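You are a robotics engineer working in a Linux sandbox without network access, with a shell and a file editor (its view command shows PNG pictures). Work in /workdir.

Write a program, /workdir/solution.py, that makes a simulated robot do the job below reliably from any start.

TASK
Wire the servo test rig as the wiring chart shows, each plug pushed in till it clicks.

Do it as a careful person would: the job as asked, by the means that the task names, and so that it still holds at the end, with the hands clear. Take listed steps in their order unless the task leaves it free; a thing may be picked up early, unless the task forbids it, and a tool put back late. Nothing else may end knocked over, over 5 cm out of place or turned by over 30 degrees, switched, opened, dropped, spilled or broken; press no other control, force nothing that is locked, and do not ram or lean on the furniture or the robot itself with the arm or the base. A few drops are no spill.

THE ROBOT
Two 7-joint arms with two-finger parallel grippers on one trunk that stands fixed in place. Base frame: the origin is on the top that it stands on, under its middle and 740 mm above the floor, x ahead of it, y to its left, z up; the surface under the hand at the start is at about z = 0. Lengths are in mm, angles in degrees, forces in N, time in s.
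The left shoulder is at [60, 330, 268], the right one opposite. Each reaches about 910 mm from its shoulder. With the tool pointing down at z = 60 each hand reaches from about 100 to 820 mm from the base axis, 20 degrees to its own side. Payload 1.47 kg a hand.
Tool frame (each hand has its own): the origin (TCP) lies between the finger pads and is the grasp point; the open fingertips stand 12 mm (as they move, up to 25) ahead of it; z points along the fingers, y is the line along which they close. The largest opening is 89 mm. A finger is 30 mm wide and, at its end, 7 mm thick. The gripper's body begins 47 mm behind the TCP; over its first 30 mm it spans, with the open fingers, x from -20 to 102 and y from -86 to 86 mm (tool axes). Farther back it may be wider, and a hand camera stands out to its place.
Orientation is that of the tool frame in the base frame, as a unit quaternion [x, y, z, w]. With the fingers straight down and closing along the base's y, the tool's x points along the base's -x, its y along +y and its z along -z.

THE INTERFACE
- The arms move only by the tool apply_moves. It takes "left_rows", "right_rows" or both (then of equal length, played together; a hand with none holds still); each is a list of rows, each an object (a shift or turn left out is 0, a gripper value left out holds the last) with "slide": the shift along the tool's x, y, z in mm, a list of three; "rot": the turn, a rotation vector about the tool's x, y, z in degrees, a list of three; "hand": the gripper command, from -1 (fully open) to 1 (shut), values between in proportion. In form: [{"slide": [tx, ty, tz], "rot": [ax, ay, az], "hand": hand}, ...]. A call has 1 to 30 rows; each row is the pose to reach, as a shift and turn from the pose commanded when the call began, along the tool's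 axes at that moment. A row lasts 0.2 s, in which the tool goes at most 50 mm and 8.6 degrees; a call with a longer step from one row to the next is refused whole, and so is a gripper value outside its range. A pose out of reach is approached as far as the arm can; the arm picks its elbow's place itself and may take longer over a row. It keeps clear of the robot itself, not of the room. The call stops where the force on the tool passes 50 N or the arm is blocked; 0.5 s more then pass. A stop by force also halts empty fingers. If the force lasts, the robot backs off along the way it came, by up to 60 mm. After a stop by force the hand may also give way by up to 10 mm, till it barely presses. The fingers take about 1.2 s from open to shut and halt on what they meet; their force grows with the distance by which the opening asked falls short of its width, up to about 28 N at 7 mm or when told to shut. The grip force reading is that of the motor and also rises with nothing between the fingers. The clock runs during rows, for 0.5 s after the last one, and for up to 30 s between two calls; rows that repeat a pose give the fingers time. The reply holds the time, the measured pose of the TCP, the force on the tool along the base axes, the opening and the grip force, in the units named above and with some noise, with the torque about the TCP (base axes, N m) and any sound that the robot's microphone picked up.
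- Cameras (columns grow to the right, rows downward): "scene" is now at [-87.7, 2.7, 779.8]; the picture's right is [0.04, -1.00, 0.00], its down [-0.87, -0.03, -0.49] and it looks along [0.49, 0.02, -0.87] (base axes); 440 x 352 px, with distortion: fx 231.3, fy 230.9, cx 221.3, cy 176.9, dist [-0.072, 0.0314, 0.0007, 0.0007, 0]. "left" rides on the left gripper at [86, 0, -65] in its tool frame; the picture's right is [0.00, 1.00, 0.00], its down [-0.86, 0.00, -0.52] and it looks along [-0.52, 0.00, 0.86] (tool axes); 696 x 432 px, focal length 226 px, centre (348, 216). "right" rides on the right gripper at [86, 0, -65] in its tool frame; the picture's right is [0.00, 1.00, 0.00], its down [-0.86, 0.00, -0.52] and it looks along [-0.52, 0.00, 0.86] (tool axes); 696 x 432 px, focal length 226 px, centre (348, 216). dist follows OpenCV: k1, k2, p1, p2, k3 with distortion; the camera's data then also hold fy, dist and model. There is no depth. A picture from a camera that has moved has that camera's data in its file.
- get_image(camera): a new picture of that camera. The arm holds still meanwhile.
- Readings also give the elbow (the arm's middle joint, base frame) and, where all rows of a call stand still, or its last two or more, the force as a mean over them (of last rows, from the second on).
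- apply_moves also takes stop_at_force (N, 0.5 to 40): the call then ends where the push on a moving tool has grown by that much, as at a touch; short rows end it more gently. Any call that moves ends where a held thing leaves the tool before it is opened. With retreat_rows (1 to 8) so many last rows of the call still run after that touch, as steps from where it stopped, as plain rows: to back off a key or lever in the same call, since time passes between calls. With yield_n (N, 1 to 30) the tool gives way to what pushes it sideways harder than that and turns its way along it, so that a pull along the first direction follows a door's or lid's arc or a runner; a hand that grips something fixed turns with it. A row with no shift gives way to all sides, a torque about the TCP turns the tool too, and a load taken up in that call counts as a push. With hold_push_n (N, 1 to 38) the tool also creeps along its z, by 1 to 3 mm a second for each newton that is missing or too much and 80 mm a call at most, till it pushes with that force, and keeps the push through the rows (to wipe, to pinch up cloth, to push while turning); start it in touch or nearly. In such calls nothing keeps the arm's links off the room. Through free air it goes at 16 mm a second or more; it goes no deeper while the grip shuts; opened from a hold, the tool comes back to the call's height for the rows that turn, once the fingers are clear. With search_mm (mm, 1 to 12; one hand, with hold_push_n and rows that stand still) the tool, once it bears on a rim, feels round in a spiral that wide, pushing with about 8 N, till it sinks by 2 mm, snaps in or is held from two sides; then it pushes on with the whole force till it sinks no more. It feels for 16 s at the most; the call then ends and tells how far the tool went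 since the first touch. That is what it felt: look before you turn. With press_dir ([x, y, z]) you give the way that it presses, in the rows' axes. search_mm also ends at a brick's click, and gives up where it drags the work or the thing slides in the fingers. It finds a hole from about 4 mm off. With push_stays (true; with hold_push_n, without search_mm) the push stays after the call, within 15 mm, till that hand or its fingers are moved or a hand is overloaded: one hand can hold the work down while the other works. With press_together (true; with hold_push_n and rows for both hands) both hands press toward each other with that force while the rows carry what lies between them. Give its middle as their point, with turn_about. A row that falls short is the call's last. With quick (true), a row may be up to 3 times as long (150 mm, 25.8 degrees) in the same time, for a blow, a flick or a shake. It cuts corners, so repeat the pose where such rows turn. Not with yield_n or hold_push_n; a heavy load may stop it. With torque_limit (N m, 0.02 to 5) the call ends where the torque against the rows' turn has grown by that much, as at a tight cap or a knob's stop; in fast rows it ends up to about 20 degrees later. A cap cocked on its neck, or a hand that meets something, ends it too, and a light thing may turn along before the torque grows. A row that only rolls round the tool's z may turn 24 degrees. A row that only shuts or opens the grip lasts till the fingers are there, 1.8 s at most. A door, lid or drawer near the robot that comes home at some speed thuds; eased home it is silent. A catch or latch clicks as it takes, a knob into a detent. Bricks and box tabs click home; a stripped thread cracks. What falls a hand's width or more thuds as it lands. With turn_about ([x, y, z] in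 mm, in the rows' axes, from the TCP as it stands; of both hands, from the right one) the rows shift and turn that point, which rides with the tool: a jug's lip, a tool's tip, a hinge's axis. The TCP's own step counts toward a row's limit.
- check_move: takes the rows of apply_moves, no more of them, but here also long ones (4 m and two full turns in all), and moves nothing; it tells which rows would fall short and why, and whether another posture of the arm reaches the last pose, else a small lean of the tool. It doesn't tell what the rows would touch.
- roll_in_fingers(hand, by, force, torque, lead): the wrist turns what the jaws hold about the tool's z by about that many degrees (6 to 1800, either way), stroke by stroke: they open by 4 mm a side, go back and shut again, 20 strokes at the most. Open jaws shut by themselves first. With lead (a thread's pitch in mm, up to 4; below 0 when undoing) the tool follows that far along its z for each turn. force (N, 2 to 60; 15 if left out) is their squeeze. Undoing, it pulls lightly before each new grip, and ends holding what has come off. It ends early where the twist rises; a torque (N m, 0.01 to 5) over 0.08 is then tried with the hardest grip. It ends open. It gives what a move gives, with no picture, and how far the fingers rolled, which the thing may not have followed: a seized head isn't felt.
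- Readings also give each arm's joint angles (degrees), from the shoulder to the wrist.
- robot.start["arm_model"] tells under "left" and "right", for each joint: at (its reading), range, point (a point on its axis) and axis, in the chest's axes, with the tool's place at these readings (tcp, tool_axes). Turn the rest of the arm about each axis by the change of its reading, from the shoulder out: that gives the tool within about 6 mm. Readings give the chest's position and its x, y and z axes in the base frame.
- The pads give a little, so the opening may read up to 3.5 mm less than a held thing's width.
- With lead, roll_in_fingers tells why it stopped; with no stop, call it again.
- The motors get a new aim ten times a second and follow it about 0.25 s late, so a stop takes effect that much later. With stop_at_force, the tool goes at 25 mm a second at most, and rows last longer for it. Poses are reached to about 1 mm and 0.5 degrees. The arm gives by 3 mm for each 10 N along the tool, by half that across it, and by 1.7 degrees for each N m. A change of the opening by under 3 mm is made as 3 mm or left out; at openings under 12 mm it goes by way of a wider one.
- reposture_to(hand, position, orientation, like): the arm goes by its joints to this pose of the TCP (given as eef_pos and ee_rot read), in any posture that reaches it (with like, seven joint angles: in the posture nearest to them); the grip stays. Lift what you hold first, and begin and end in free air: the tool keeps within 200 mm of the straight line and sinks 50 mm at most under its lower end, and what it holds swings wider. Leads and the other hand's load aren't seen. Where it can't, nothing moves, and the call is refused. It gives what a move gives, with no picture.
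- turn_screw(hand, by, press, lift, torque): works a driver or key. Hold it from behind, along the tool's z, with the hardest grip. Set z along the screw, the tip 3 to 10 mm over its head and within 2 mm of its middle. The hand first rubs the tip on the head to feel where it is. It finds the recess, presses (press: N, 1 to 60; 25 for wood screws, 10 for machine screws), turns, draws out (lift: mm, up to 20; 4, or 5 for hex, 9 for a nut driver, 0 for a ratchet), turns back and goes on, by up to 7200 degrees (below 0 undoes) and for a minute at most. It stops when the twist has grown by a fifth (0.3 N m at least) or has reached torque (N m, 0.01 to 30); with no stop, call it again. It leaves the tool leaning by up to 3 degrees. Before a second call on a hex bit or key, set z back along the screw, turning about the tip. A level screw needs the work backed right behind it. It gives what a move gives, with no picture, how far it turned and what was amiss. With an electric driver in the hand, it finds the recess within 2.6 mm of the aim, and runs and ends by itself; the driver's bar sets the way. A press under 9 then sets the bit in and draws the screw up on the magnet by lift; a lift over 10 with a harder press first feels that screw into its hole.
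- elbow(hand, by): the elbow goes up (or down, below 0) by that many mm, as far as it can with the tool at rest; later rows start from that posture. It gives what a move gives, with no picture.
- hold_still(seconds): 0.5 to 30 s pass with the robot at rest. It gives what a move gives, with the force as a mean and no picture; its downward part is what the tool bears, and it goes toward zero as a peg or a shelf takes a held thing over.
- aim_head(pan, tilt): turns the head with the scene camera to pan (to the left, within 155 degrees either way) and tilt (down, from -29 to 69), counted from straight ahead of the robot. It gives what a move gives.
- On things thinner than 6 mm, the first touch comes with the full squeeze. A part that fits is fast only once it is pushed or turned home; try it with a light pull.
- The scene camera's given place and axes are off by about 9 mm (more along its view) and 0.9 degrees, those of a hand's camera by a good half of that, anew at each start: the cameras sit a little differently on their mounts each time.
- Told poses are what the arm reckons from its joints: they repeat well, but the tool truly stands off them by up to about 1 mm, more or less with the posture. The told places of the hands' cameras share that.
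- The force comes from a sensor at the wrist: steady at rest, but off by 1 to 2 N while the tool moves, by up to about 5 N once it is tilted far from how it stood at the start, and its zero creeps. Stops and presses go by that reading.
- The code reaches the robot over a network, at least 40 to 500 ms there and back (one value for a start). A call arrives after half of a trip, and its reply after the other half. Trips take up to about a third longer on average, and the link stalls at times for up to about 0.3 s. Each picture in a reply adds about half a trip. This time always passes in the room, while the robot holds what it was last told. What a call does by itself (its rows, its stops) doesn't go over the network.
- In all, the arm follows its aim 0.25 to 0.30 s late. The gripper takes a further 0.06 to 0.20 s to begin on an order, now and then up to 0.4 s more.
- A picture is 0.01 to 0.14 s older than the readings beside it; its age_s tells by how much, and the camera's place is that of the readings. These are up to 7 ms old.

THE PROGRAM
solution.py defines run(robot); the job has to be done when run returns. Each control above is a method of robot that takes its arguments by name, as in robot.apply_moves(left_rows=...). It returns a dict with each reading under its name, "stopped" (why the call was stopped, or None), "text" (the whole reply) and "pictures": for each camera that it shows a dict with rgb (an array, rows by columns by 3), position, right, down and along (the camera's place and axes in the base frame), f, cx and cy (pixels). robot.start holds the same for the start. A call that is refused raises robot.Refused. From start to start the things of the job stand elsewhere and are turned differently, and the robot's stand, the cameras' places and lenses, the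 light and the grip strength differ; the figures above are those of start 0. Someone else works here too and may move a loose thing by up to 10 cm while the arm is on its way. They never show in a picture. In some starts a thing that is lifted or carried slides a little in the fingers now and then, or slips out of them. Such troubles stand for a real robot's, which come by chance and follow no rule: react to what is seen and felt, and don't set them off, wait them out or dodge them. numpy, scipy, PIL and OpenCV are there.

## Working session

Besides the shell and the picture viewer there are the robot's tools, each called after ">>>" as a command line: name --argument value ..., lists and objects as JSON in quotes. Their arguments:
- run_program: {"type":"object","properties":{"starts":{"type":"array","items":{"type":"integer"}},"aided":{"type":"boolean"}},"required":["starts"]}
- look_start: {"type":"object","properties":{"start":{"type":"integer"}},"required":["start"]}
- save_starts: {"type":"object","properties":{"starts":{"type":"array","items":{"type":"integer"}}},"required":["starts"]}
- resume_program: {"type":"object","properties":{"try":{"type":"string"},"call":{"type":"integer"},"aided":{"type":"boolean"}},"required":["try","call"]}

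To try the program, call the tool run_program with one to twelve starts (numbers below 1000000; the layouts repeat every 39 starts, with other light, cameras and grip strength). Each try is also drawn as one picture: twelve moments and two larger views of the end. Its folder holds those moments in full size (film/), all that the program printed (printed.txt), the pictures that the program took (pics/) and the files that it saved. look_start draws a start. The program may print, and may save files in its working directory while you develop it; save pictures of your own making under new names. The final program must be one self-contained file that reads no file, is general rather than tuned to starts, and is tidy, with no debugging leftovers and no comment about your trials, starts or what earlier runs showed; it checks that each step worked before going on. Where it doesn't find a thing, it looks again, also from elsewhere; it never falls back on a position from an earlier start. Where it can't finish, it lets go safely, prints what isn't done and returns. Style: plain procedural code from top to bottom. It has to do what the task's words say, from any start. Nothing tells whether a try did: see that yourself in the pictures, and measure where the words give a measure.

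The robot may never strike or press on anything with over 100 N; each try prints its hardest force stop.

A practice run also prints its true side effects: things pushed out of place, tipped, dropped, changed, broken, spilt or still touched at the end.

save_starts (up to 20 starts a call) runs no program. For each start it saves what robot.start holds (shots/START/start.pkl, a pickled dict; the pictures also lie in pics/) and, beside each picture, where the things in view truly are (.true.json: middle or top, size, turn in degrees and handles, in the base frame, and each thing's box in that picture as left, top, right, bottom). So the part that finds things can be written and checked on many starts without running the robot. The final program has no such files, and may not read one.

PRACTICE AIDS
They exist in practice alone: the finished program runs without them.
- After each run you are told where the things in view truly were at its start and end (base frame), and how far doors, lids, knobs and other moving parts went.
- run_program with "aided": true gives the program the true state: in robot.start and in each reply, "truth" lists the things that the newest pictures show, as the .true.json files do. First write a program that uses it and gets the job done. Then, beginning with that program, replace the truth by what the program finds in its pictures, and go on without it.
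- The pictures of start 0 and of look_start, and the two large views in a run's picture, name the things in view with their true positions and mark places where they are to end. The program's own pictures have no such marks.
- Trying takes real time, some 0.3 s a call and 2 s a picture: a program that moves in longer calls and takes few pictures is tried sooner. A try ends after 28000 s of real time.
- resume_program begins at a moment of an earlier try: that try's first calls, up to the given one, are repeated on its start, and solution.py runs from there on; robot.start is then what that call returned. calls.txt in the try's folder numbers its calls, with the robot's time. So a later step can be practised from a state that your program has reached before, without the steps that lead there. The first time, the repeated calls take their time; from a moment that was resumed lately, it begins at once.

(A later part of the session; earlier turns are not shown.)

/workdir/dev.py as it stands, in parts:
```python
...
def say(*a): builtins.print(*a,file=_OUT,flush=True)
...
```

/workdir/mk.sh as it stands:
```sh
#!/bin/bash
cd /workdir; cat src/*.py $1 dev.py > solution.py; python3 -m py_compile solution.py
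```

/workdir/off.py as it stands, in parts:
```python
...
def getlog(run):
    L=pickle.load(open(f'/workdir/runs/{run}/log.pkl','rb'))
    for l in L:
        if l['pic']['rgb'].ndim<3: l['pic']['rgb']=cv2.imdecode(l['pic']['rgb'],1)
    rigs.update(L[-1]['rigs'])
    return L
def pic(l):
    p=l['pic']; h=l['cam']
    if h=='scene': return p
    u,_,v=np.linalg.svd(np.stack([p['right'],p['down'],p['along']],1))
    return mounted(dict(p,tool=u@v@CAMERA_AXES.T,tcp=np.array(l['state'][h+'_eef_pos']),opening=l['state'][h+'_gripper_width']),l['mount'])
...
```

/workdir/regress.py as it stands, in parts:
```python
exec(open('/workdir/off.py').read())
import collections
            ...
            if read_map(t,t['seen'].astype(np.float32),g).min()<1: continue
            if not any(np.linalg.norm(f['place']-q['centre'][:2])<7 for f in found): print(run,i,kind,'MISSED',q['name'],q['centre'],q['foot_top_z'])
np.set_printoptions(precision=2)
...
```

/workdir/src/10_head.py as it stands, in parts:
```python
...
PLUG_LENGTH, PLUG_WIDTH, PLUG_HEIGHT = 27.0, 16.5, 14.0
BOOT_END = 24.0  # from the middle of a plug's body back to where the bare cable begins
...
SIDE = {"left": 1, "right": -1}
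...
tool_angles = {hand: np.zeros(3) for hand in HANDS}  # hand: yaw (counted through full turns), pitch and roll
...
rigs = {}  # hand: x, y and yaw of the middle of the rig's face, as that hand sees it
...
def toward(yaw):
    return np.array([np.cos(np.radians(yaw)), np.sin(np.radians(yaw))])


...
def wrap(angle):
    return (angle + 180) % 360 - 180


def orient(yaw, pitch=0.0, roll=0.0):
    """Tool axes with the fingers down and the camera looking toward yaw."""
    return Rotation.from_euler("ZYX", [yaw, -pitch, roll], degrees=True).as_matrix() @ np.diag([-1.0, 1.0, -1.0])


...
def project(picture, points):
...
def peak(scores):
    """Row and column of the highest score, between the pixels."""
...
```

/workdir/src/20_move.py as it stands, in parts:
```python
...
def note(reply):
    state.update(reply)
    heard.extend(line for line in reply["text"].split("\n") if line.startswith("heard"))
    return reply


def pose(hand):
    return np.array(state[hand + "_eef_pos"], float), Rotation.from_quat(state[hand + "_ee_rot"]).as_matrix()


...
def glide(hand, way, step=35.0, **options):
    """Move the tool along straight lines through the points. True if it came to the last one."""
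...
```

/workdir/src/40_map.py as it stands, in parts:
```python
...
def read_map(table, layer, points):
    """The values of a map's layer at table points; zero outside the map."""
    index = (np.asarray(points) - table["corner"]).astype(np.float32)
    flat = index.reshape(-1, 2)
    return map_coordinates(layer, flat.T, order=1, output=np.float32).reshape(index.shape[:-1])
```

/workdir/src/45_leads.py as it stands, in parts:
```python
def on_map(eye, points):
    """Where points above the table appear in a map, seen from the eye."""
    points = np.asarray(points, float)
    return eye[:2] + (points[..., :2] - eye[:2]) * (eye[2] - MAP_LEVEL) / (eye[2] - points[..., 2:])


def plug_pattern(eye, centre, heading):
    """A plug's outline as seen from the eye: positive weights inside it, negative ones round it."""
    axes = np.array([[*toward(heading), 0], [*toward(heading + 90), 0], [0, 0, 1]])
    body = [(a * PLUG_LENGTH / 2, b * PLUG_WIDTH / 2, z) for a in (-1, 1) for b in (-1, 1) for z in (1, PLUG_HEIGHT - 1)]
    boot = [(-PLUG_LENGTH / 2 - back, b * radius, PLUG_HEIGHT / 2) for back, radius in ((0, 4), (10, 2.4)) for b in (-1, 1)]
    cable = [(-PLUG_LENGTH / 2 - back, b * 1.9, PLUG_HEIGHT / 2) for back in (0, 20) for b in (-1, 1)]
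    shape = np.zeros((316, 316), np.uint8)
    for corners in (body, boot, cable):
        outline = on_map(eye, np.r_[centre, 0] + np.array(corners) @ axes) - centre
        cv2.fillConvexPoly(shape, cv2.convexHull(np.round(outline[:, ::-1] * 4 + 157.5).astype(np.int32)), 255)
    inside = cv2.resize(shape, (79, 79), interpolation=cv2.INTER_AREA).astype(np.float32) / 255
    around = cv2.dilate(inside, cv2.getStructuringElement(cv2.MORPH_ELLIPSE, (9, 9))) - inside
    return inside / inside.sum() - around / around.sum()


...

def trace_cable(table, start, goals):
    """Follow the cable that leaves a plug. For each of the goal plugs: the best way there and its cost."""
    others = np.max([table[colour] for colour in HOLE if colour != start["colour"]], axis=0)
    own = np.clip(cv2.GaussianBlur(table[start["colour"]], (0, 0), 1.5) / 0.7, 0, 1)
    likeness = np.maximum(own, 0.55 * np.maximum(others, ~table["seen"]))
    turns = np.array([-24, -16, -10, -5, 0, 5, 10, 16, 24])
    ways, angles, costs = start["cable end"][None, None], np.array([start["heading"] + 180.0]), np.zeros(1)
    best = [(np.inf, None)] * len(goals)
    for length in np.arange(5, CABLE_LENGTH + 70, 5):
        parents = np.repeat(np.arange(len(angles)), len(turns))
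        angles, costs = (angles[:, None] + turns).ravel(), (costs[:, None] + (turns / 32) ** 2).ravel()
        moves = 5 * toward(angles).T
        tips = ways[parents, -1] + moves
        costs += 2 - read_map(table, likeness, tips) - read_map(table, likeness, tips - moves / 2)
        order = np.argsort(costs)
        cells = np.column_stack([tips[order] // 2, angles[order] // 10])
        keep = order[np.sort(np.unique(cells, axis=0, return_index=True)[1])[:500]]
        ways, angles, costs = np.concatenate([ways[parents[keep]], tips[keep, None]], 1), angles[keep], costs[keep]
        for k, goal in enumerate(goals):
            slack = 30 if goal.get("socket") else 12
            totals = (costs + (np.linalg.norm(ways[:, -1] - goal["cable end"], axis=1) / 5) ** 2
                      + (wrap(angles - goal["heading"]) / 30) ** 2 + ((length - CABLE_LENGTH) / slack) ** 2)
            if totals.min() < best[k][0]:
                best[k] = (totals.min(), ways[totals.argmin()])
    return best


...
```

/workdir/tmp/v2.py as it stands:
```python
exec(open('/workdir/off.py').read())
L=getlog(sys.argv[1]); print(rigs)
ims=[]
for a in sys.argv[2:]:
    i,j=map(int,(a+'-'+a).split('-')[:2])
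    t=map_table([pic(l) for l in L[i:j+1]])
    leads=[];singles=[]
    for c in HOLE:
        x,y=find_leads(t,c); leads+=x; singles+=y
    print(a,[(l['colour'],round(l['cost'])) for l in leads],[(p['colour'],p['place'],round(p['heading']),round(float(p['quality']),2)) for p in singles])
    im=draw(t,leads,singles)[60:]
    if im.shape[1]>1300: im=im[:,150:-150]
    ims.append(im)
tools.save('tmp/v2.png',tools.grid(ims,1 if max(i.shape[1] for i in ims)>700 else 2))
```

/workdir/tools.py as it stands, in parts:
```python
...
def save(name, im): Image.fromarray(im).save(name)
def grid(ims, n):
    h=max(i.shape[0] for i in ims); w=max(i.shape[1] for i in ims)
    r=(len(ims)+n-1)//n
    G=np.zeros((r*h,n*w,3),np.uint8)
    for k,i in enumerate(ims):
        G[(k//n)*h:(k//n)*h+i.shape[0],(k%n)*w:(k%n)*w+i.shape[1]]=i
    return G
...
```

```bash
cd /workdir && python3 - <<'E'
p='src/45_leads.py'; s=open(p).read()
a=s.index('def plug_pattern'); b=s.index('def trace_cable')
s=s[:a]+'''def plug_patterns(eye, centre, heading):
    """Weights for a plug as seen from the eye: plus inside its outline and minus round it; and along its cable."""
    axes = np.array([[*toward(heading), 0], [*toward(heading + 90), 0], [0, 0, 1]])
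    body = [(a * PLUG_LENGTH / 2, b * PLUG_WIDTH / 2, z) for a in (-1, 1) for b in (-1, 1) for z in (1, PLUG_HEIGHT - 1)]
    boot = [(-back, b * radius, PLUG_HEIGHT / 2) for back, radius in ((PLUG_LENGTH / 2, 4), (BOOT_END, 2.4)) for b in (-1, 1)]
    cable = [(-back, b * 1.5, PLUG_HEIGHT / 2) for back in (BOOT_END + 4, BOOT_END + 18) for b in (-1, 1)]
    shapes = []
    for corners in (body, boot, cable):
        outline = on_map(eye, np.r_[centre, 0] + np.array(corners) @ axes) - centre
        hull = cv2.convexHull(np.round(outline[:, ::-1] * 4 + 177.5).astype(np.int32))
        shape = cv2.fillConvexPoly(np.zeros((356, 356), np.uint8), hull, 255)
        shapes.append(cv2.resize(shape, (89, 89), interpolation=cv2.INTER_AREA).astype(np.float32) / 255)
    inside = np.maximum(shapes[0], shapes[1])
    around = cv2.dilate(inside, cv2.getStructuringElement(cv2.MORPH_ELLIPSE, (9, 9))) - inside
    return inside / inside.sum() - around / around.sum(), shapes[2] / shapes[2].sum()


def find_plugs(table, colour):
    """The plugs of a colour that lie on the table in full view: middle of the body, heading and quality of the fit."""
    share = np.pad(cv2.GaussianBlur(table[colour], (0, 0), 0.8), 55)
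    solid, thick = np.clip((share - 0.4) / 0.4, 0, 1), cv2.dilate(np.clip(share / 0.6, 0, 1), np.ones((3, 3)))
    cores = cv2.GaussianBlur(cv2.erode(solid, np.ones((5, 5))), (0, 0), 4)
    plugs = []
    while cores.max() > 0.5 and len(plugs) < 8:
        row, column = np.unravel_index(cores.argmax(), cores.shape)
        cv2.circle(cores, (int(column), int(row)), 13, 0, -1)
        window = np.s_[row - 55:row + 56, column - 55:column + 56]
        eye, centre = table["eyes"][row - 55, column - 55], table["corner"] + [row - 55, column - 55]
        heading = 0
        for trials, cable_weight in ((np.arange(0, 360, 8), 0.2), (np.arange(-8, 9), 0.03)):
            patterns = [plug_patterns(eye, centre, heading + turn) for turn in trials]
            fits = [cv2.matchTemplate(solid[window], body, cv2.TM_CCORR)
                    + cable_weight * cv2.matchTemplate(thick[window], cable, cv2.TM_CCORR) for body, cable in patterns]
            best = int(np.argmax([fit.max() for fit in fits]))
            heading += trials[best]
        spot = peak(fits[best])
        if spot is None or fits[best].max() < 0.55:
            continue
        place = centre + spot - 11
        corners = [[*(place + a * 13 * toward(heading) + b * 9 * toward(heading + 90)), 10] for a in (-1, 1) for b in (-1, 1)]
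        if read_map(table, table["seen"], on_map(eye, corners)).min() > 0.5 and all(np.linalg.norm(place - plug["place"]) > 12 for plug in plugs):
            plugs.append({"colour": colour, "place": place, "heading": wrap(heading), "quality": fits[best].max(),
                          "cable end": on_map(eye, [*(place - BOOT_END * toward(heading)), PLUG_HEIGHT / 2])})
    return plugs


'''+s[b:]
open(p,'w').write(s)
E
python3 regress.py 010_start22 010_start15 010_start31 011_start2; python3 tmp/v2.py 011_start2 20-24 25-29 30-34
```

```text
('far', 'black') 25 mean [-0.29 -0.3  -0.56  0.85] sd [0.52 0.49 1.39 0.05] min [-1.43 -1.17 -4.    0.76] max [0.89 0.6  2.   0.92]
('far', 'red') 50 mean [ 0.15 -0.01  0.18  0.88] sd [0.62 0.63 1.9  0.01] min [-1.14 -1.11 -4.    0.83] max [1.62 1.57 4.   0.9 ]
('far', 'yellow') 52 mean [-1.54 -0.17  0.25  0.85] sd [0.86 0.67 1.41 0.02] min [-2.93 -1.26 -4.    0.8 ] max [0.69 1.3  3.   0.89]
{'left': array([442.7,   0.1,   0. ]), 'right': array([442.2,  -0.3,   0. ])}
20-24 [('red', 2), ('red', 2), ('black', 2), ('yellow', 3), ('yellow', 2)] []
25-29 [('red', 2), ('red', 2), ('black', 2), ('yellow', 2), ('yellow', 3)] []
30-34 [('red', 2), ('red', 2), ('black', 2), ('yellow', 3), ('yellow', 2)] []
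```

```bash
cd /workdir && ./mk.sh
```

```text
(no output)
```

>>> run_program --starts '[2]' --aided true

```text
start 2: the program ran to its end; ended at 848 s after 461 calls; force stops 0; side effects: none; picture: runs/012_start2/film.png
truly, at the start (base frame, mm): power lead middle [240.0, -11.0, 3.0]; power plug middle [328.0, 49.0, 7.0], turned -78.0 degrees; power plug middle [345.0, -29.0, 7.0], turned -78.0 degrees; bus lead middle [292.0, 137.0, 3.0]; bus plug middle [393.0, 177.0, 7.0], turned -90.0 degrees; bus plug middle [392.0, 97.0, 7.0], turned -90.0 degrees; camera lead middle [254.0, -287.0, 3.0]; camera plug middle [355.0, -251.0, 7.0], turned -92.0 degrees; camera plug middle [351.0, -331.0, 7.0], turned -92.0 degrees; power lead middle [274.0, 333.0, 3.0]; power plug middle [381.0, 330.0, 7.0], turned -114.0 degrees; power plug middle [349.0, 257.0, 7.0], turned -114.0 degrees; bus lead middle [288.0, -140.0, 3.0]; bus plug middle [389.0, -100.0, 7.0], turned -91.0 degrees; bus plug middle [389.0, -180.0, 7.0], turned -91.0 degrees; wiring chart middle [625.0, 0.0, 133.0], turned -90.0 degrees
truly, at the end (base frame, mm): power lead middle [331.0, 109.0, 21.0]; power plug middle [428.0, 146.0, 37.0], turned -90.0 degrees; power plug middle [428.0, 73.0, 37.0], turned -90.0 degrees; bus lead middle [249.0, -92.0, 5.0]; bus plug middle [349.0, -27.0, 8.0], turned -88.0 degrees; bus plug middle [326.0, -208.0, 8.0], turned -137.0 degrees; camera lead middle [333.0, -39.0, 19.0]; camera plug middle [428.0, 23.0, 36.0], turned -89.0 degrees; camera plug middle [428.0, -101.0, 37.0], turned -90.0 degrees; power lead middle [332.0, 236.0, 21.0]; power plug middle [428.0, 278.0, 37.0], turned -90.0 degrees; power plug middle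 [428.0, 194.0, 37.0], turned -90.0 degrees; bus lead middle [306.0, -593.0, 5.0]; bus plug middle [402.0, -536.0, 7.0], turned -85.0 degrees; bus plug middle [409.0, -628.0, 9.0], turned -84.0 degrees; spare wheel middle [360.0, -770.0, 13.0], turned 40.0 degrees
Stopped: no plug goes into controller BUS
Not plugged: controller BUS, shoulder IN, shoulder OUT, elbow IN
```

```bash
cd /workdir && cat > lg.sh <<'E'
#!/bin/bash
# brief log
grep -v -E '^[0-9]+ (reposture<hop|glide<hop|glide<calibrate|look<calibrate|glide<rise|fingers<view)' /workdir/runs/$1/log.txt | sed -e 's/<table_maps//; s/<wire//; s/<clear_ways//; s/np.float64//g' | cut -c1-${2:-230}
E
chmod +x lg.sh; ./lg.sh 012_start2 | grep -v 'look<view' | head -120
```

```text
move_lead yellow 41.0 right 0 [ 227.54678598 -139.12378541] -96.2589741445359 [ 252.3317931  -599.65363933] 6.258974144535841 0
95 can_follow<pinch<move_lead check every row is in reach
96 fingers<pinch<move_lead r 227.4 -139.5 110.1 yaw -96 F 0.2 0.0 0.0 w 19.8 0.0 j 48 1 -36 t 141.9 
98 look<pinch<move_lead PIC 25 right
99 glide<lower<pinch<move_lead r 229.0 -139.0 84.8 yaw -96 F 0.2 -0.1 0.3 w 19.8 0.1 j 48 1 -36 t 145.1 
100 glide<lower<pinch<move_lead r 228.8 -139.6 25.4 yaw -96 F 0.1 0.0 0.1 w 19.8 0.1 j 47 1 -36 t 148.5 
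101 fingers<pinch<move_lead r 228.7 -139.8 25.3 yaw -96 F -0.1 -0.2 0.2 w 3.0 27.7 j 47 1 -36 t 150.2 
102 glide<move_lead r 329.8 -338.1 279.1 yaw -93 F 0.3 0.0 -0.7 w 3.0 27.8 j 33 -25 -68 t 155.0 
103 glide<move_lead r 402.5 -598.9 280.5 yaw -90 F 0.1 -0.2 -0.4 w 3.0 27.6 j 43 -68 -105 t 158.3 
105 glide<move_lead r 252.6 -598.9 28.6 yaw -89 F 0.3 -0.1 0.4 w 2.7 28.2 j 32 -95 -105 t 165.0 
106 fingers<move_lead r 252.8 -599.0 28.7 yaw -89 F 0.3 -0.2 0.5 w 20.1 0.1 j 32 -95 -105 t 166.5 
move_lead yellow 41.0 right 0 [231.20908245 136.02401035] -93.23738786941817 [ 232.38263179 -479.64517728] 13.237387869418171 10
136 can_follow<pinch<move_lead check every row is in reach
137 fingers<pinch<move_lead r 231.0 135.6 110.4 yaw -93 F 0.3 -0.4 0.0 w 19.8 0.1 j 68 2 -16 t 221.1 
139 look<pinch<move_lead PIC 31 right
140 glide<lower<pinch<move_lead r 231.9 136.3 84.8 yaw -93 F 0.6 0.2 0.1 w 19.8 0.0 j 67 3 -17 t 224.3 
141 glide<lower<pinch<move_lead r 232.7 135.9 25.5 yaw -93 F 0.4 -0.1 0.1 w 19.8 0.1 j 67 2 -16 t 227.7 
142 fingers<pinch<move_lead r 232.6 136.1 25.7 yaw -93 F 0.5 -0.5 0.0 w 3.0 27.6 j 67 3 -16 t 229.4 
143 glide<move_lead r 312.9 -62.3 279.5 yaw -88 F 0.3 0.1 -0.1 w 2.7 28.3 j 56 -8 -42 t 234.2 
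144 glide<move_lead r 380.7 -453.7 278.1 yaw -80 F 0.3 0.0 -0.2 w 2.7 27.5 j 40 -46 -93 t 238.5 
146 glide<move_lead r 233.1 -478.9 29.3 yaw -79 F 0.6 -0.2 -0.2 w 2.7 27.8 j 14 -75 -97 t 245.2 
147 fingers<move_lead r 233.4 -479.0 29.4 yaw -79 F 0.4 -0.3 0.2 w 19.8 0.0 j 14 -75 -97 t 246.7 
plug_in stop IN [349. 257.] -23 {'left': ((31.269186451749064), 0), 'right': ((8.74129404479398), 0)} left clear 55.51084285573457
177 fingers<grasp<plug_in l 344.2 258.2 109.7 yaw -22 F 0.3 0.1 -0.2 w 27.7 0.0 j 52 -41 -169 t 299.3 
179 look<grasp<plug_in PIC 38 left
180 glide<lower<grasp<plug_in l 344.3 258.8 84.8 yaw -23 F 0.3 0.2 0.0 w 27.7 0.2 j 53 -43 -170 t 303.9 
181 glide<lower<grasp<plug_in l 344.6 258.4 26.7 yaw -23 F 0.4 0.2 0.0 w 27.7 0.1 j 61 -51 -176 t 307.2 
182 fingers<grasp<plug_in l 344.6 258.3 26.8 yaw -23 F 0.4 0.1 0.4 w 16.7 28.4 j 61 -51 -176 t 308.8 
183 glide<push_in<plug_in l 386.4 195.0 84.9 yaw 0 F 0.5 0.3 -0.4 w 16.7 28.7 j 65 -44 -150 t 312.3 
184 glide<push_in<plug_in l 411.0 194.1 56.0 yaw 0 F 0.3 0.3 -0.2 w 16.7 27.6 j 66 -45 -160 t 314.1 
185 push_in<plug_in l 425.4 193.9 57.2 yaw 0 F -0.7 0.0 0.5 w 16.7 27.5 j 64 -43 -166 t 319.7 ['the left tool went since the first touch: [8.3, -0.2, 1.2]', 'heard: snap', 'stopped in row 5 (left hand): it sank and bears again, or
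186 fingers<push_in<plug_in l 425.5 193.9 57.1 yaw 0 F 0.1 -0.1 0.1 w 28.1 0.0 j 64 -43 -166 t 321.2 
tail [(2, array([386., 323.]), True)] [array([329.,  49.])]
plug_in battery OUT [386. 323.] 22 {'left': ((48.83493955733379), 0), 'right': ((-16.55358302132659), 0)} left clear 19.131775789649453
196 fingers<grasp<plug_in l 382.4 321.6 109.7 yaw 22 F 0.1 0.0 0.2 w 27.7 0.1 j 12 -11 -152 t 339.8 
198 look<grasp<plug_in PIC 40 left
199 glide<lower<grasp<plug_in l 381.4 322.9 85.7 yaw 23 F 0.2 0.2 -0.2 w 27.7 0.1 j 12 -12 -151 t 343.5 
200 glide<lower<grasp<plug_in l 381.4 321.0 26.2 yaw 23 F 0.3 0.1 0.1 w 27.7 0.1 j 14 -12 -154 t 346.9 
201 fingers<grasp<plug_in l 381.5 321.1 26.3 yaw 23 F 0.3 0.1 0.4 w 17.1 27.7 j 14 -12 -154 t 348.3 
202 glide<push_in<plug_in l 387.3 278.6 85.2 yaw 0 F 0.4 0.0 -0.1 w 17.1 27.7 j 20 -11 -168 t 350.9 
203 glide<push_in<plug_in l 411.0 277.9 55.8 yaw 0 F 0.3 0.1 0.0 w 17.1 28.0 j 20 -12 -170 t 352.8 
204 push_in<plug_in l 425.3 278.0 56.8 yaw 0 F -1.3 0.0 0.1 w 17.1 28.1 j 20 -11 -172 t 358.8 ['the left tool went since the first touch: [8.2, 0.0, 1.3]', 'heard: snap', 'stopped in row 5 (left hand): it sank and bears again, or 
205 fingers<push_in<plug_in l 425.3 278.0 56.8 yaw 0 F 0.1 0.0 0.0 w 28.1 0.1 j 20 -11 -172 t 360.2 
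plug_in stop OUT [328.  49.] 12 {'left': ((68.91076524491721), 0), 'right': ((33.016391677900096), 0)} left clear 86.6036071129211
223 look<grasp<plug_in PIC 42 left
224 glide<lower<grasp<plug_in l 324.6 48.0 85.2 yaw 11 F 0.6 0.1 0.2 w 28.1 0.1 j 53 -6 -121 t 391.4 
225 glide<lower<grasp<plug_in l 324.1 48.5 27.0 yaw 10 F 0.2 0.0 -0.1 w 28.1 0.1 j 52 -5 -124 t 394.8 
226 fingers<grasp<plug_in l 324.2 48.5 27.1 yaw 10 F 0.2 -0.3 0.2 w 17.1 27.8 j 52 -5 -124 t 396.2 
227 glide<push_in<plug_in l 386.1 146.4 84.7 yaw 0 F 0.2 0.0 -0.2 w 17.1 27.7 j 43 -14 -149 t 398.9 
228 glide<push_in<plug_in l 411.6 145.6 56.0 yaw 0 F 0.3 0.1 0.1 w 17.1 27.7 j 42 -14 -154 t 400.7 
229 push_in<plug_in l 425.4 145.9 57.5 yaw 0 F -1.8 0.0 0.6 w 17.1 27.4 j 40 -14 -158 t 404.8 ['the left tool went since the first touch: [8.9, -0.2, 1.7]', 'heard: snap', 'stopped in row 5 (left hand): it sank and bears again, or
230 fingers<push_in<plug_in l 425.4 145.9 57.4 yaw 0 F 0.1 -0.3 -0.1 w 28.1 0.1 j 40 -14 -158 t 406.2 
tail [(9, array([351., -20.]), True)] []
plug_in controller POWER [351. -20.] -44 {'left': ((46.2604338819274), 0), 'right': ((52.414488993065824), 0)} left clear 37.0472437303543
263 fingers<grasp<plug_in l 348.2 -17.2 110.3 yaw -44 F 0.3 0.0 -0.1 w 27.7 0.1 j 50 0 -174 t 457.8 
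265 look<grasp<plug_in PIC 49 left
266 glide<lower<grasp<plug_in l 349.2 -18.2 85.2 yaw -45 F 0.1 0.1 -0.2 w 27.7 0.0 j 50 1 -175 t 461.2 
267 glide<lower<grasp<plug_in l 348.5 -17.5 27.0 yaw -45 F 0.4 0.0 0.1 w 27.7 0.1 j 49 1 -175 t 464.6 
268 fingers<grasp<plug_in l 348.3 -17.0 26.5 yaw -45 F 0.4 -0.1 0.1 w 16.7 28.0 j 49 2 -175 t 466.2 
269 glide<push_in<plug_in l 387.3 72.6 85.0 yaw 0 F 0.4 0.0 0.0 w 17.1 27.5 j 28 10 -141 t 469.5 
270 glide<push_in<plug_in l 411.6 72.9 55.9 yaw 0 F -0.1 0.1 -0.5 w 17.1 27.9 j 27 9 -142 t 471.3 
271 push_in<plug_in l 425.7 72.9 57.1 yaw 0 F -0.9 -0.2 0.3 w 16.7 27.6 j 26 9 -144 t 477.3 ['the left tool went since the first touch: [8.4, -0.4, 1.5]', 'heard: snap', 'stopped in row 5 (left hand): it sank and bears again, or i
272 fingers<push_in<plug_in l 425.7 72.8 57.1 yaw 0 F 0.2 0.0 -0.3 w 28.1 0.1 j 26 9 -144 t 478.7 
plug_in controller CAMERA [ 355. -251.] -1 {'left': ((9.340072759540552), 0), 'right': ((55.923471813992364), 0)} right clear 70.73587248819436
285 fingers<grasp<plug_in r 350.7 -251.1 109.2 yaw -1 F -0.1 0.0 0.4 w 28.5 0.1 j 36 -22 -154 t 501.0 
287 look<grasp<plug_in PIC 51 right
288 glide<lower<grasp<plug_in r 350.2 -250.8 85.6 yaw -3 F 0.0 0.0 0.5 w 28.5 0.0 j 36 -23 -153 t 504.7 
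289 glide<lower<grasp<plug_in r 350.9 -250.9 26.5 yaw -3 F -0.1 -0.3 0.1 w 28.1 0.2 j 39 -25 -158 t 508.1 
290 fingers<grasp<plug_in r 350.9 -250.9 26.6 yaw -2 F -0.1 -0.3 0.2 w 16.7 27.4 j 39 -25 -158 t 509.7 
291 glide<push_in<plug_in r 386.3 23.5 84.5 yaw 0 F -0.1 -0.2 0.1 w 16.7 27.7 j 53 -5 -134 t 513.8 
292 glide<push_in<plug_in r 412.7 23.4 55.8 yaw 0 F -0.1 0.0 -0.1 w 16.7 27.5 j 50 -5 -137 t 515.6 
293 push_in<plug_in r 425.5 23.4 57.0 yaw 0 F -1.1 -1.3 1.0 w 16.7 28.2 j 47 -4 -140 t 521.6 ['the right tool went since the first touch: [8.1, -0.2, 1.3]', 'heard: snap', 'stopped in row 5 (right hand): it sank and bears again, o
294 fingers<push_in<plug_in r 425.5 23.4 57.0 yaw 0 F 0.2 -0.2 -0.1 w 28.1 0.2 j 47 -4 -140 t 523.0 
tail [(3, array([ 320., -189.]), True)] []
plug_in camera USB [ 320. -189.] -63 {'left': ((33.1960204071792), 0), 'right': ((74.58608632008898), 0)} right clear 60.48956139267723
329 fingers<grasp<plug_in r 317.4 -185.9 109.7 yaw -63 F 0.0 0.0 0.1 w 28.1 0.0 j 36 -7 -85 t 580.3 
331 look<grasp<plug_in PIC 58 right
332 glide<lower<grasp<plug_in r 318.0 -184.4 84.9 yaw -67 F 0.4 -0.1 0.1 w 28.1 0.1 j 35 -6 -80 t 583.8 
333 glide<lower<grasp<plug_in r 318.3 -184.3 27.4 yaw -67 F 0.1 -0.4 0.3 w 28.1 0.1 j 36 -6 -81 t 587.1 
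334 fingers<grasp<plug_in r 318.4 -184.2 27.5 yaw -67 F 0.0 -0.3 0.4 w 16.7 27.8 j 36 -6 -81 t 588.8 
335 glide<push_in<plug_in r 387.2 -100.7 85.0 yaw 0 F 0.0 0.0 -0.1 w 17.1 28.3 j 42 -7 -144 t 592.6 
336 glide<push_in<plug_in r 412.1 -101.0 54.9 yaw 0 F -0.1 0.0 -0.2 w 17.1 28.2 j 41 -8 -149 t 594.4 
337 push_in<plug_in r 425.1 -100.8 57.4 yaw 0 F -1.4 -0.2 0.1 w 17.1 28.5 j 38 -7 -153 t 598.8 ['the right tool went since the first touch: [8.0, -0.4, 1.5]', 'heard: snap', 'stopped in row 5 (right hand): it sank and bears again,
338 fingers<push_in<plug_in r 425.2 -100.8 57.5 yaw 0 F -0.2 -0.1 -0.3 w 28.1 0.0 j 38 -7 -153 t 600.4 
plug_in controller BUS [ 369. -395.] 14 {'left': ((-35.9891153295658), 0), 'right': ((14.153987666311252), 0)} right clear 65.58723829913772
349 fingers<grasp<plug_in r 363.9 -396.4 109.9 yaw 14 F 0.0 -0.1 0.0 w 28.5 0.1 j 54 -67 -168 t 621.5 
351 look<grasp<plug_in PIC 60 right
352 glide<lower<grasp<plug_in r 364.9 -395.6 84.9 yaw 12 F 0.2 0.0 0.0 w 28.5 0.1 j 56 -72 -166 t 626.1 
353 glide<lower<grasp<plug_in r 364.9 -396.0 26.8 yaw 12 F 0.2 0.0 0.4 w 28.5 0.0 j 69 -91 -162 t 629.5 
354 fingers<grasp<plug_in r 364.8 -395.9 26.8 yaw 12 F 0.2 0.0 0.1 w 16.7 27.9 j 68 -91 -162 t 631.1 
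355 glide<push_in<plug_in r 380.9 -26.2 85.2 yaw 0 F -0.2 0.0 -0.1 w 16.7 27.5 j 159 -115 -118 t 635.8 
356 glide<push_in<plug_in r 408.2 -27.5 56.0 yaw 0 F 0.1 -0.1 0.0 w 16.7 27.4 j 162 -120 -112 t 637.6 
357 push_in<plug_in r 420.8 -26.6 58.1 yaw 0 F -0.7 0.6 -1.0 w 16.7 28.1 j 161 -119 -116 t 645.9 ['the right tool went since the first touch: [4.6, 0.0, 1.6]', 'stopped in row 5 (right hand): it sank and bears again, or is held fr
358 glide<push_in<plug_in r 395.8 -27.1 56.3 yaw 0 F 0.2 -0.3 -0.2 w 16.7 28.0 j 160 -117 -110 t 647.5 
360 glide<put_down<plug_in r 342.9 -26.6 84.8 yaw 0 F 0.2 -0.2 -0.4 w 16.7 27.7 j 148 -101 -111 t 650.2 
361 glide<put_down<plug_in r 342.2 -26.3 29.7 yaw 0 F 0.1 -0.2 -0.1 w 16.7 27.8 j 163 -119 -103 t 653.4 
362 fingers<put_down<plug_in r 342.2 -26.4 29.7 yaw 0 F 0.1 -0.2 0.4 w 28.1 0.1 j 163 -119 -103 t 654.9 
plug_in controller BUS [349. -28.] 13 {'left': ((64.10044749731254), 0), 'right': ((73.19820191852097), 0)} right clear 64.23947543556075
398 fingers<grasp<plug_in r 345.0 -28.4 110.2 yaw 13 F 0.2 -0.2 0.1 w 27.7 0.0 j 44 3 -146 t 716.1 
400 look<grasp<plug_in PIC 67 right
401 glide<lower<grasp<plug_in r 344.3 -28.8 85.1 yaw 13 F 0.1 -0.4 0.3 w 27.7 0.1 j 44 3 -146 t 719.8 
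402 glide<lower<grasp<plug_in r 344.8 -29.3 27.5 yaw 13 F 0.4 -0.3 0.1 w 27.7 0.1 j 48 -1 -147 t 723.2 
403 fingers<grasp<plug_in r 344.9 -29.0 27.8 yaw 12 F -0.1 -0.4 0.6 w 16.7 28.0 j 48 -1 -147 t 724.8 
404 glide<push_in<plug_in r 382.7 -26.6 84.0 yaw 0 F 0.1 -0.3 -0.2 w 16.7 27.9 j 46 -2 -138 t 727.0 
405 glide<push_in<plug_in r 407.7 -26.8 56.0 yaw 0 F 0.2 -0.3 -0.1 w 16.7 28.1 j 44 -3 -140 t 728.9 
406 push_in<plug_in r 420.5 -27.2 58.6 yaw 0 F -1.0 -0.1 -0.5 w 16.7 27.8 j 40 -1 -144 t 736.9 ['the right tool went since the first touch: [4.1, -0.4, 1.2]', 'stopped in row 5 (right hand): it sank and bears again, or is held fro
407 glide<push_in<plug_in r 395.3 -26.8 56.3 yaw 0 F 0.1 0.2 0.0 w 16.7 27.4 j 43 -1 -138 t 738.5 
409 glide<put_down<plug_in r 342.2 -26.9 84.7 yaw 0 F 0.3 -0.1 -0.2 w 16.7 28.2 j 45 2 -133 t 741.2 
410 glide<put_down<plug_in r 342.7 -26.7 30.1 yaw 0 F 0.3 -0.3 -0.2 w 16.7 27.9 j 45 2 -132 t 744.4 
411 fingers<put_down<plug_in r 342.7 -26.6 30.2 yaw 0 F 0.3 -0.2 0.0 w 28.1 0.0 j 45 2 -132 t 745.9 
plug_in controller BUS [349. -27.] 8 {'left': ((64.10044749731254), 0), 'right': ((76.63377400595009), 0)} right clear 70.04789528349565
420 fingers<grasp<plug_in r 344.3 -27.4 110.1 yaw 7 F 0.2 -0.3 0.2 w 28.5 0.1 j 51 -4 -141 t 761.2 
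422 look<grasp<plug_in PIC 69 right
423 glide<lower<grasp<plug_in r 343.7 -28.1 84.7 yaw 6 F 0.0 -0.4 0.3 w 28.5 0.0 j 51 -4 -141 t 764.9 
424 glide<lower<grasp<plug_in r 344.2 -27.6 27.0 yaw 6 F 0.1 -0.4 -0.2 w 28.5 0.1 j 50 -3 -142 t 768.2 
425 fingers<grasp<plug_in r 344.6 -27.4 27.5 yaw 7 F 0.5 -0.5 0.8 w 17.1 28.1 j 50 -3 -141 t 769.9 
426 glide<push_in<plug_in r 382.3 -26.5 84.1 yaw 0 F 0.1 0.0 0.0 w 17.1 28.2 j 48 -5 -138 t 771.9 
427 glide<push_in<plug_in r 408.3 -27.0 56.4 yaw 0 F 0.3 -0.4 0.2 w 17.1 28.5 j 46 -5 -140 t 773.8 
428 push_in<plug_in r 419.9 -26.7 58.4 yaw 0 F -2.0 -1.1 1.5 w 16.7 27.9 j 43 -3 -143 t 784.1 ['the right tool went since the first touch: [4.0, 0.0, 1.0]', 'stopped in row 5 (right hand): it sank and bears again, or is held from 
429 glide<push_in<plug_in r 395.6 -26.7 56.0 yaw 0 F 0.4 -0.4 -0.1 w 16.7 27.9 j 45 -3 -138 t 785.7 
```

View /workdir/runs/012_start2/film.png

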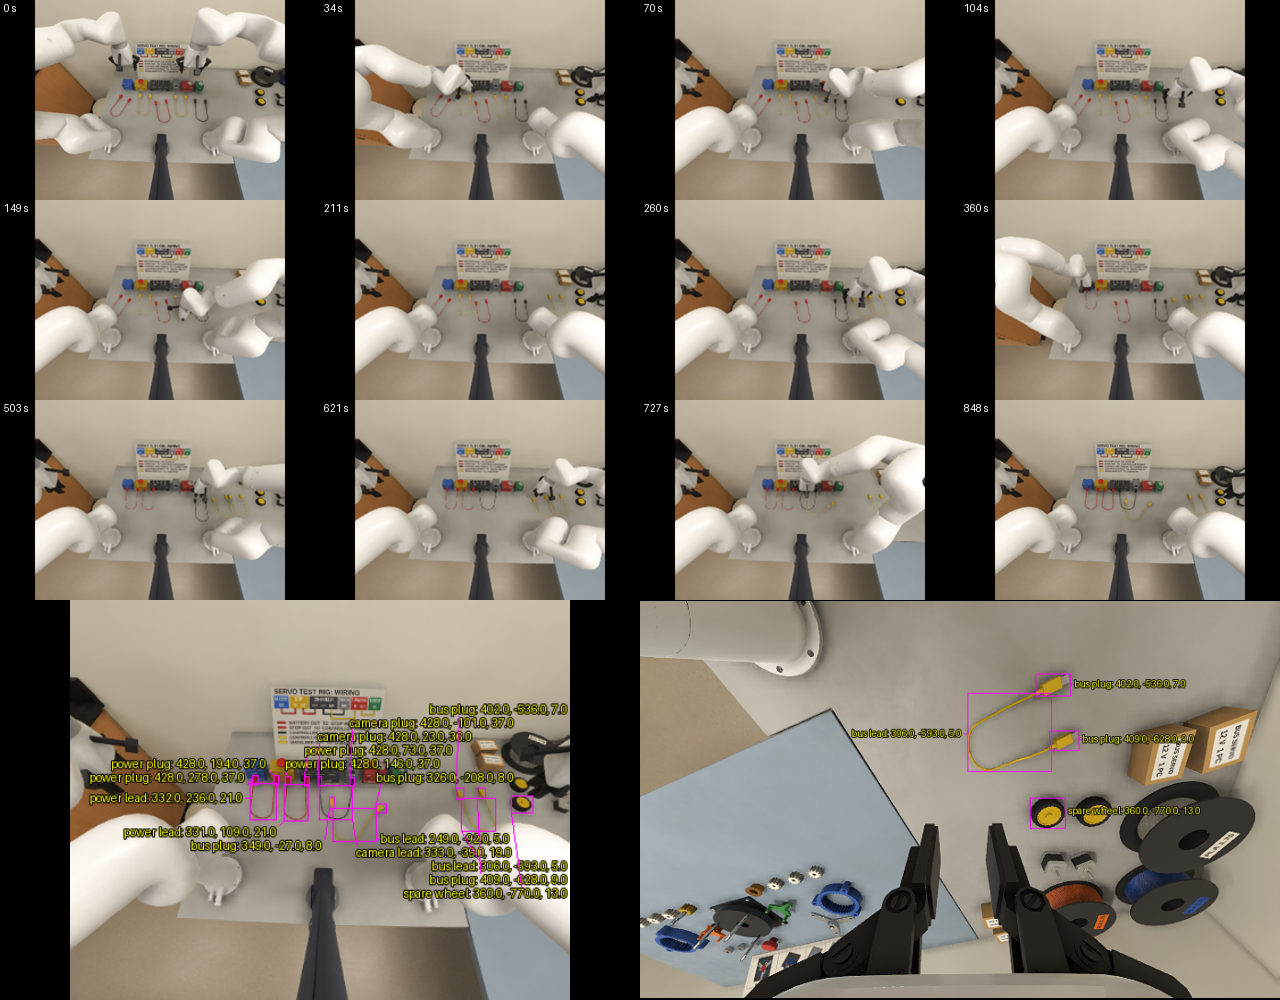

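```bash
cd /workdir && cat > tmp/v4.py <<'E'
exec(open('/workdir/off.py').read())
L=getlog(sys.argv[1]); ims=[]
for a in sys.argv[3:]:
    l=L[int(a)]; p=pic(l)
    for q in l['truth']:
        if 'plug' in q['name'] and q['name'][0] in sys.argv[2] and np.linalg.norm(np.array(q['centre'][:2])-p['tcp'][:2])<210:
            c=project(p,q['centre']); 
            im=cv2.getRectSubPix(p['rgb'],(70,70),tuple(map(float,c))); im=cv2.resize(im,None,fx=4,fy=4,interpolation=cv2.INTER_CUBIC)
            cv2.putText(im,'%s %s'%(a,np.round(q['centre']).astype(int)),(2,14),0,0.5,(255,255,255)); cv2.putText(im,'%s %s %s'%(q['yaw']+90,q['tilt'],q['foot_top_z']),(2,30),0,0.5,(255,255,255)); ims.append(im)
tools.save('tmp/v4.png',tools.grid(ims,5))
E
python3 tmp/v4.py 012_start2 b 25 31 35 36 60 67 69; ./lg.sh 012_start2 400| grep -A1 '^357'; grep -n 'PIC 3[2-7]' runs/012_start2/log.txt
```

```text
357 push_in<plug_in r 420.8 -26.6 58.1 yaw 0 F -0.7 0.6 -1.0 w 16.7 28.1 j 161 -119 -116 t 645.9 ['the right tool went since the first touch: [4.6, 0.0, 1.6]', 'stopped in row 5 (right hand): it sank and bears again, or is held from two sides; the commanded pose is now the measured one']
358 glide<push_in<plug_in r 395.8 -27.1 56.3 yaw 0 F 0.2 -0.3 -0.2 w 16.7 28.0 j 160 -117 -110 t 647.5 
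120:153 look<view<table_maps<find_loose_leads PIC 32 right
123:157 look<view<table_maps<find_loose_leads PIC 33 right
125:160 look<view<table_maps<find_loose_leads PIC 34 right
130:166 look<view<table_maps<find_loose_leads PIC 35 left
133:170 look<view<table_maps<find_loose_leads PIC 36 left
136:174 look<view<table_maps<find_again PIC 37 left
```

View /workdir/tmp/v4.png

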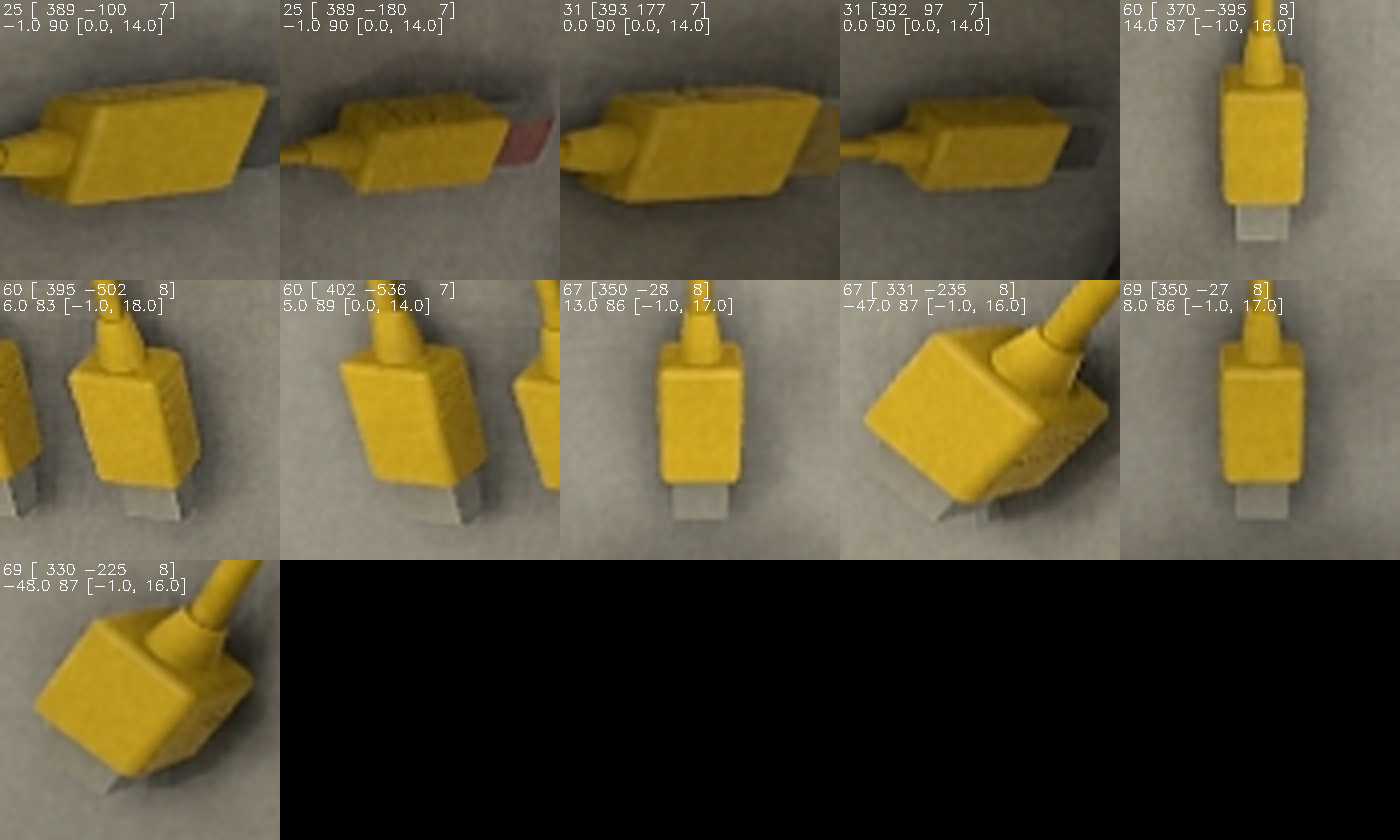

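```bash
cd /workdir && grep search runs/007_start2/log.txt | cut -c1-330; cat > ex8.py <<'E'
def shoulder(hand): return np.array([60.,SIDE[hand]*330])
def tell(tag):
    T=robot.get_image(camera='right')['truth']
    for q in T:
        if q['name']=='bus plug' and q['centre'][2]>20: say(tag,q)
def run(r):
    global robot
    robot=r; note(r.start); h='right'
    rigs[h]=np.array([442.2,-0.3,0]); tool_angles[h]=np.zeros(3)
    tell('start')
    for pitch,force in ((0,32),(-4,22),(4,22),(8,22)):
        nose=np.array([439,-27.3,36.5])
        R=orient(0,pitch)@orient(0).T
        tcp=nose+R@np.array([-32,0,20])
        glide(h,[[*(tcp-[10,0,0]),0,pitch],[*tcp,0,pitch]],step=10)
        tell('pre %d'%pitch)
        rep=note(robot.apply_moves(right_rows=[{}]*5,hold_push_n=force,search_mm=4,press_dir=(pose(h)[1].T@[1,0,0]).tolist()))
        tell('post')
        if 'snap' in rep['text']: break
        glide(h,[[*(pose(h)[0]-[22,0,0]),0,pitch]],step=10)
E
./mk.sh ex8.py; sed -n '354,358p' runs/012_start2/calls.txt | cut -c1-200; sed -n '404,407p' runs/012_start2/calls.txt | cut -c1-200
```

```text
search right -> [426.4, -101.3, 56.0] F [-0.4, 0.3, 0.0] M [0.01, -0.01, -0.02] w 16.7 27.6 t 62.7 stopped in row 5 (right hand): it sank and bears again, or is held from two sides; the commanded pose is now the measured one ['the right tool went since the first touch: [7.1, -0.4, 0.7]', 'heard: snap', 'stopped in row 5 (right h
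search right -> [426.1, -101.4, 56.2] F [-1.3, -1.0, -0.4] M [0.05, -0.04, -0.04] w 16.7 27.4 t 93.8 stopped in row 5 (right hand): it sank and bears again, or is held from two sides; the commanded pose is now the measured one ['the right tool went since the first touch: [6.7, -0.2, 1.3]', 'heard: snap', 'stopped in row 5 (right
354 631.1 s apply_moves
355 635.8 s apply_moves
356 637.6 s apply_moves
357 645.9 s apply_moves
358 647.5 s apply_moves
404 727.0 s apply_moves
405 728.9 s apply_moves
406 736.9 s apply_moves
407 738.5 s apply_moves
```

>>> resume_program --try "012_start2" --call 405 --aided true

```text
start 2: the program ran to its end; ended at 738 s after 6 calls; force stops 0; side effects: rig lead1 a is still touched; picture: runs/013_start2/film.png
truly, at the start (base frame, mm): power lead middle [240.0, -11.0, 3.0]; power plug middle [328.0, 49.0, 7.0], turned -78.0 degrees; power plug middle [345.0, -29.0, 7.0], turned -78.0 degrees; bus lead middle [292.0, 137.0, 3.0]; bus plug middle [393.0, 177.0, 7.0], turned -90.0 degrees; bus plug middle [392.0, 97.0, 7.0], turned -90.0 degrees; camera lead middle [254.0, -287.0, 3.0]; camera plug middle [355.0, -251.0, 7.0], turned -92.0 degrees; camera plug middle [351.0, -331.0, 7.0], turned -92.0 degrees; power lead middle [274.0, 333.0, 3.0]; power plug middle [381.0, 330.0, 7.0], turned -114.0 degrees; power plug middle [349.0, 257.0, 7.0], turned -114.0 degrees; bus lead middle [288.0, -140.0, 3.0]; bus plug middle [389.0, -100.0, 7.0], turned -91.0 degrees; bus plug middle [389.0, -180.0, 7.0], turned -91.0 degrees; wiring chart middle [625.0, 0.0, 133.0], turned -90.0 degrees
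truly, at the end (base frame, mm): power lead middle [331.0, 109.0, 21.0]; power plug middle [428.0, 146.0, 37.0], turned -90.0 degrees; power plug middle [428.0, 73.0, 37.0], turned -90.0 degrees; bus lead middle [304.0, -89.0, 15.0]; bus plug middle [424.0, -27.0, 39.0], turned -90.0 degrees; bus plug middle [334.0, -230.0, 8.0], turned -150.0 degrees; camera lead middle [333.0, -39.0, 19.0]; camera plug middle [428.0, 23.0, 37.0], turned -90.0 degrees; camera plug middle [428.0, -101.0, 37.0], turned -90.0 degrees; power lead middle [332.0, 236.0, 21.0]; power plug middle [428.0, 278.0, 37.0], turned -90.0 degrees; power plug middle [428.0, 194.0, 37.0], turned -90.0 degrees; bus lead middle [306.0, -593.0, 5.0]; bus plug middle [402.0, -536.0, 7.0], turned -85.0 degrees; bus plug middle [409.0, -628.0, 9.0], turned -84.0 degrees; wiring chart middle [625.0, 0.0, 133.0], turned -90.0 degrees
^^^^^^^^^^^^^^^^^^^^^^^^^^^^^^^^^^^^^^^^^^^^^^
  File "solution.py", line 210, in glide
    reply = note(robot.apply_moves(**{hand + "_rows": rows_through(hand, part)}, **options))
                 ~~~~~~~~~~~~~~~~~^^^^^^^^^^^^^^^^^^^^^^^^^^^^^^^^^^^^^^^^^^^^^^^^^^^^^^^^^
  File "solution.py", line 891, in g
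    try: r=f(**kw)
           ~^^^^^^
           ~~~~~~~~~~~~^^
Refused: row 1 steps farther than a row can; nothing moved
```

```bash
cd /workdir && cat runs/013_start2/log.txt | head -20 | cut -c1-330; grep -n "search" runs/007_start2/log.txt | wc -l; grep -h "=====" runs/007_start2/log.txt | cut -c1-400
```

```text
1 tell PIC 0 right
start {'name': 'bus plug', 'centre': [412.0, -27.0, 36.0], 'size': [17.0, 14.0, 51.0], 'yaw': -90.0, 'tilt': 86, 'foot_top_z': [27.0, 45.0]}
2 glide r 406.4 -26.9 57.1 yaw 0 F 0.1 -0.4 -0.1 w 16.7 28.3 j 44 -2 -139 t 731.0 
3 tell PIC 1 right
pre 0 {'name': 'bus plug', 'centre': [412.0, -27.0, 37.0], 'size': [17.0, 14.0, 51.0], 'yaw': -90.0, 'tilt': 86, 'foot_top_z': [28.0, 46.0]}
4  r 424.7 -27.0 58.9 yaw 0 F -1.6 -0.7 0.9 w 16.7 27.8 j 37 0 -148 t 737.4 ['the right tool went since the first touch: [7.7, -0.3, 1.2]', 'stopped in row 5 (right hand): it sank and bears again, or is held from two sides; the commanded pose is now the measured one']
5 tell PIC 2 right
post {'name': 'bus plug', 'centre': [425.0, -27.0, 39.0], 'size': [17.0, 14.0, 51.0], 'yaw': -90.0, 'tilt': 82, 'foot_top_z': [29.0, 49.0]}
6 glide apply_moves REFUSED row 1 steps farther than a row can; nothing moved
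Traceback (most recent call last):
  File "solution.py", line 908, in run
    try: _run(Spy(r))
         ~~~~^^^^^^^^
  File "solution.py", line 873, in run
    glide(h,[[*(pose(h)[0]-[22,0,0]),0,pitch]],step=10)
    ~~~~~^^^^^^^^^^^^^^^^^^^^^^^^^^^^^^^^^^^^^^^^^^^^^^
  File "solution.py", line 210, in glide
    reply = note(robot.apply_moves(**{hand + "_rows": rows_through(hand, part)}, **options))
                 ~~~~~~~~~~~~~~~~~^^^^^^^^^^^^^^^^^^^^^^^^^^^^^^^^^^^^^^^^^^^^^^^^^^^^^^^^^
  File "solution.py", line 891, in g
2
===== start 10 p(328,49,7|12,90) p(345,-29,7|12,90) b(393,177,7|0,90) b(392,97,7|0,90) c(355,-251,7|-2,90) c(351,-331,7|-2,90) p(381,330,7|-24,90) p(349,257,7|-24,90) b(389,-100,7|-1,90) b(389,-180,7|-1,90)
===== laid 10 p(328,49,7|12,90) p(345,-29,7|12,90) b(393,177,7|0,90) b(392,97,7|0,90) c(427,-101,37|1,86) c(241,-299,7|269,90) p(381,330,7|-24,90) p(349,257,7|-24,90) b(389,-100,7|-1,90) b(389,-180,7|-1,90)
===== dragged 10 p(328,49,7|12,90) p(345,-29,7|12,90) b(277,178,7|14,90) b(294,76,7|10,90) c(427,-101,37|1,86) c(241,-299,7|269,90) p(381,330,7|-24,90) p(349,257,7|-24,90) b(389,-100,7|-1,90) b(389,-180,7|-1,90)
===== relaid 10 p(328,49,7|12,90) p(345,-29,7|12,90) b(302,165,7|-3,90) b(318,111,7|9,90) c(427,-101,37|1,86) c(241,-299,7|269,90) p(381,330,7|-24,90) p(349,257,7|-24,90) b(389,-100,7|-1,90) b(389,-180,7|-1,90)
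```

```bash
cd /workdir && sed -i 's/say(s.n,where,name,.REFUSED.,str(e)\[:200\]); raise/say(s.n,where,name,"REFUSED",str(e)[:200],str(kw)[:400]); raise/' dev.py && ./mk.sh ex8.py && wc -l solution.py src/* dev.py
```

```text
  911 solution.py
  152 src/10_head.py
  131 src/20_move.py
   82 src/30_rig.py
   22 src/35_cal.py
   61 src/40_map.py
  145 src/45_leads.py
  154 src/50_handle.py
  106 src/60_job.py
   38 dev.py
 1802 total
```

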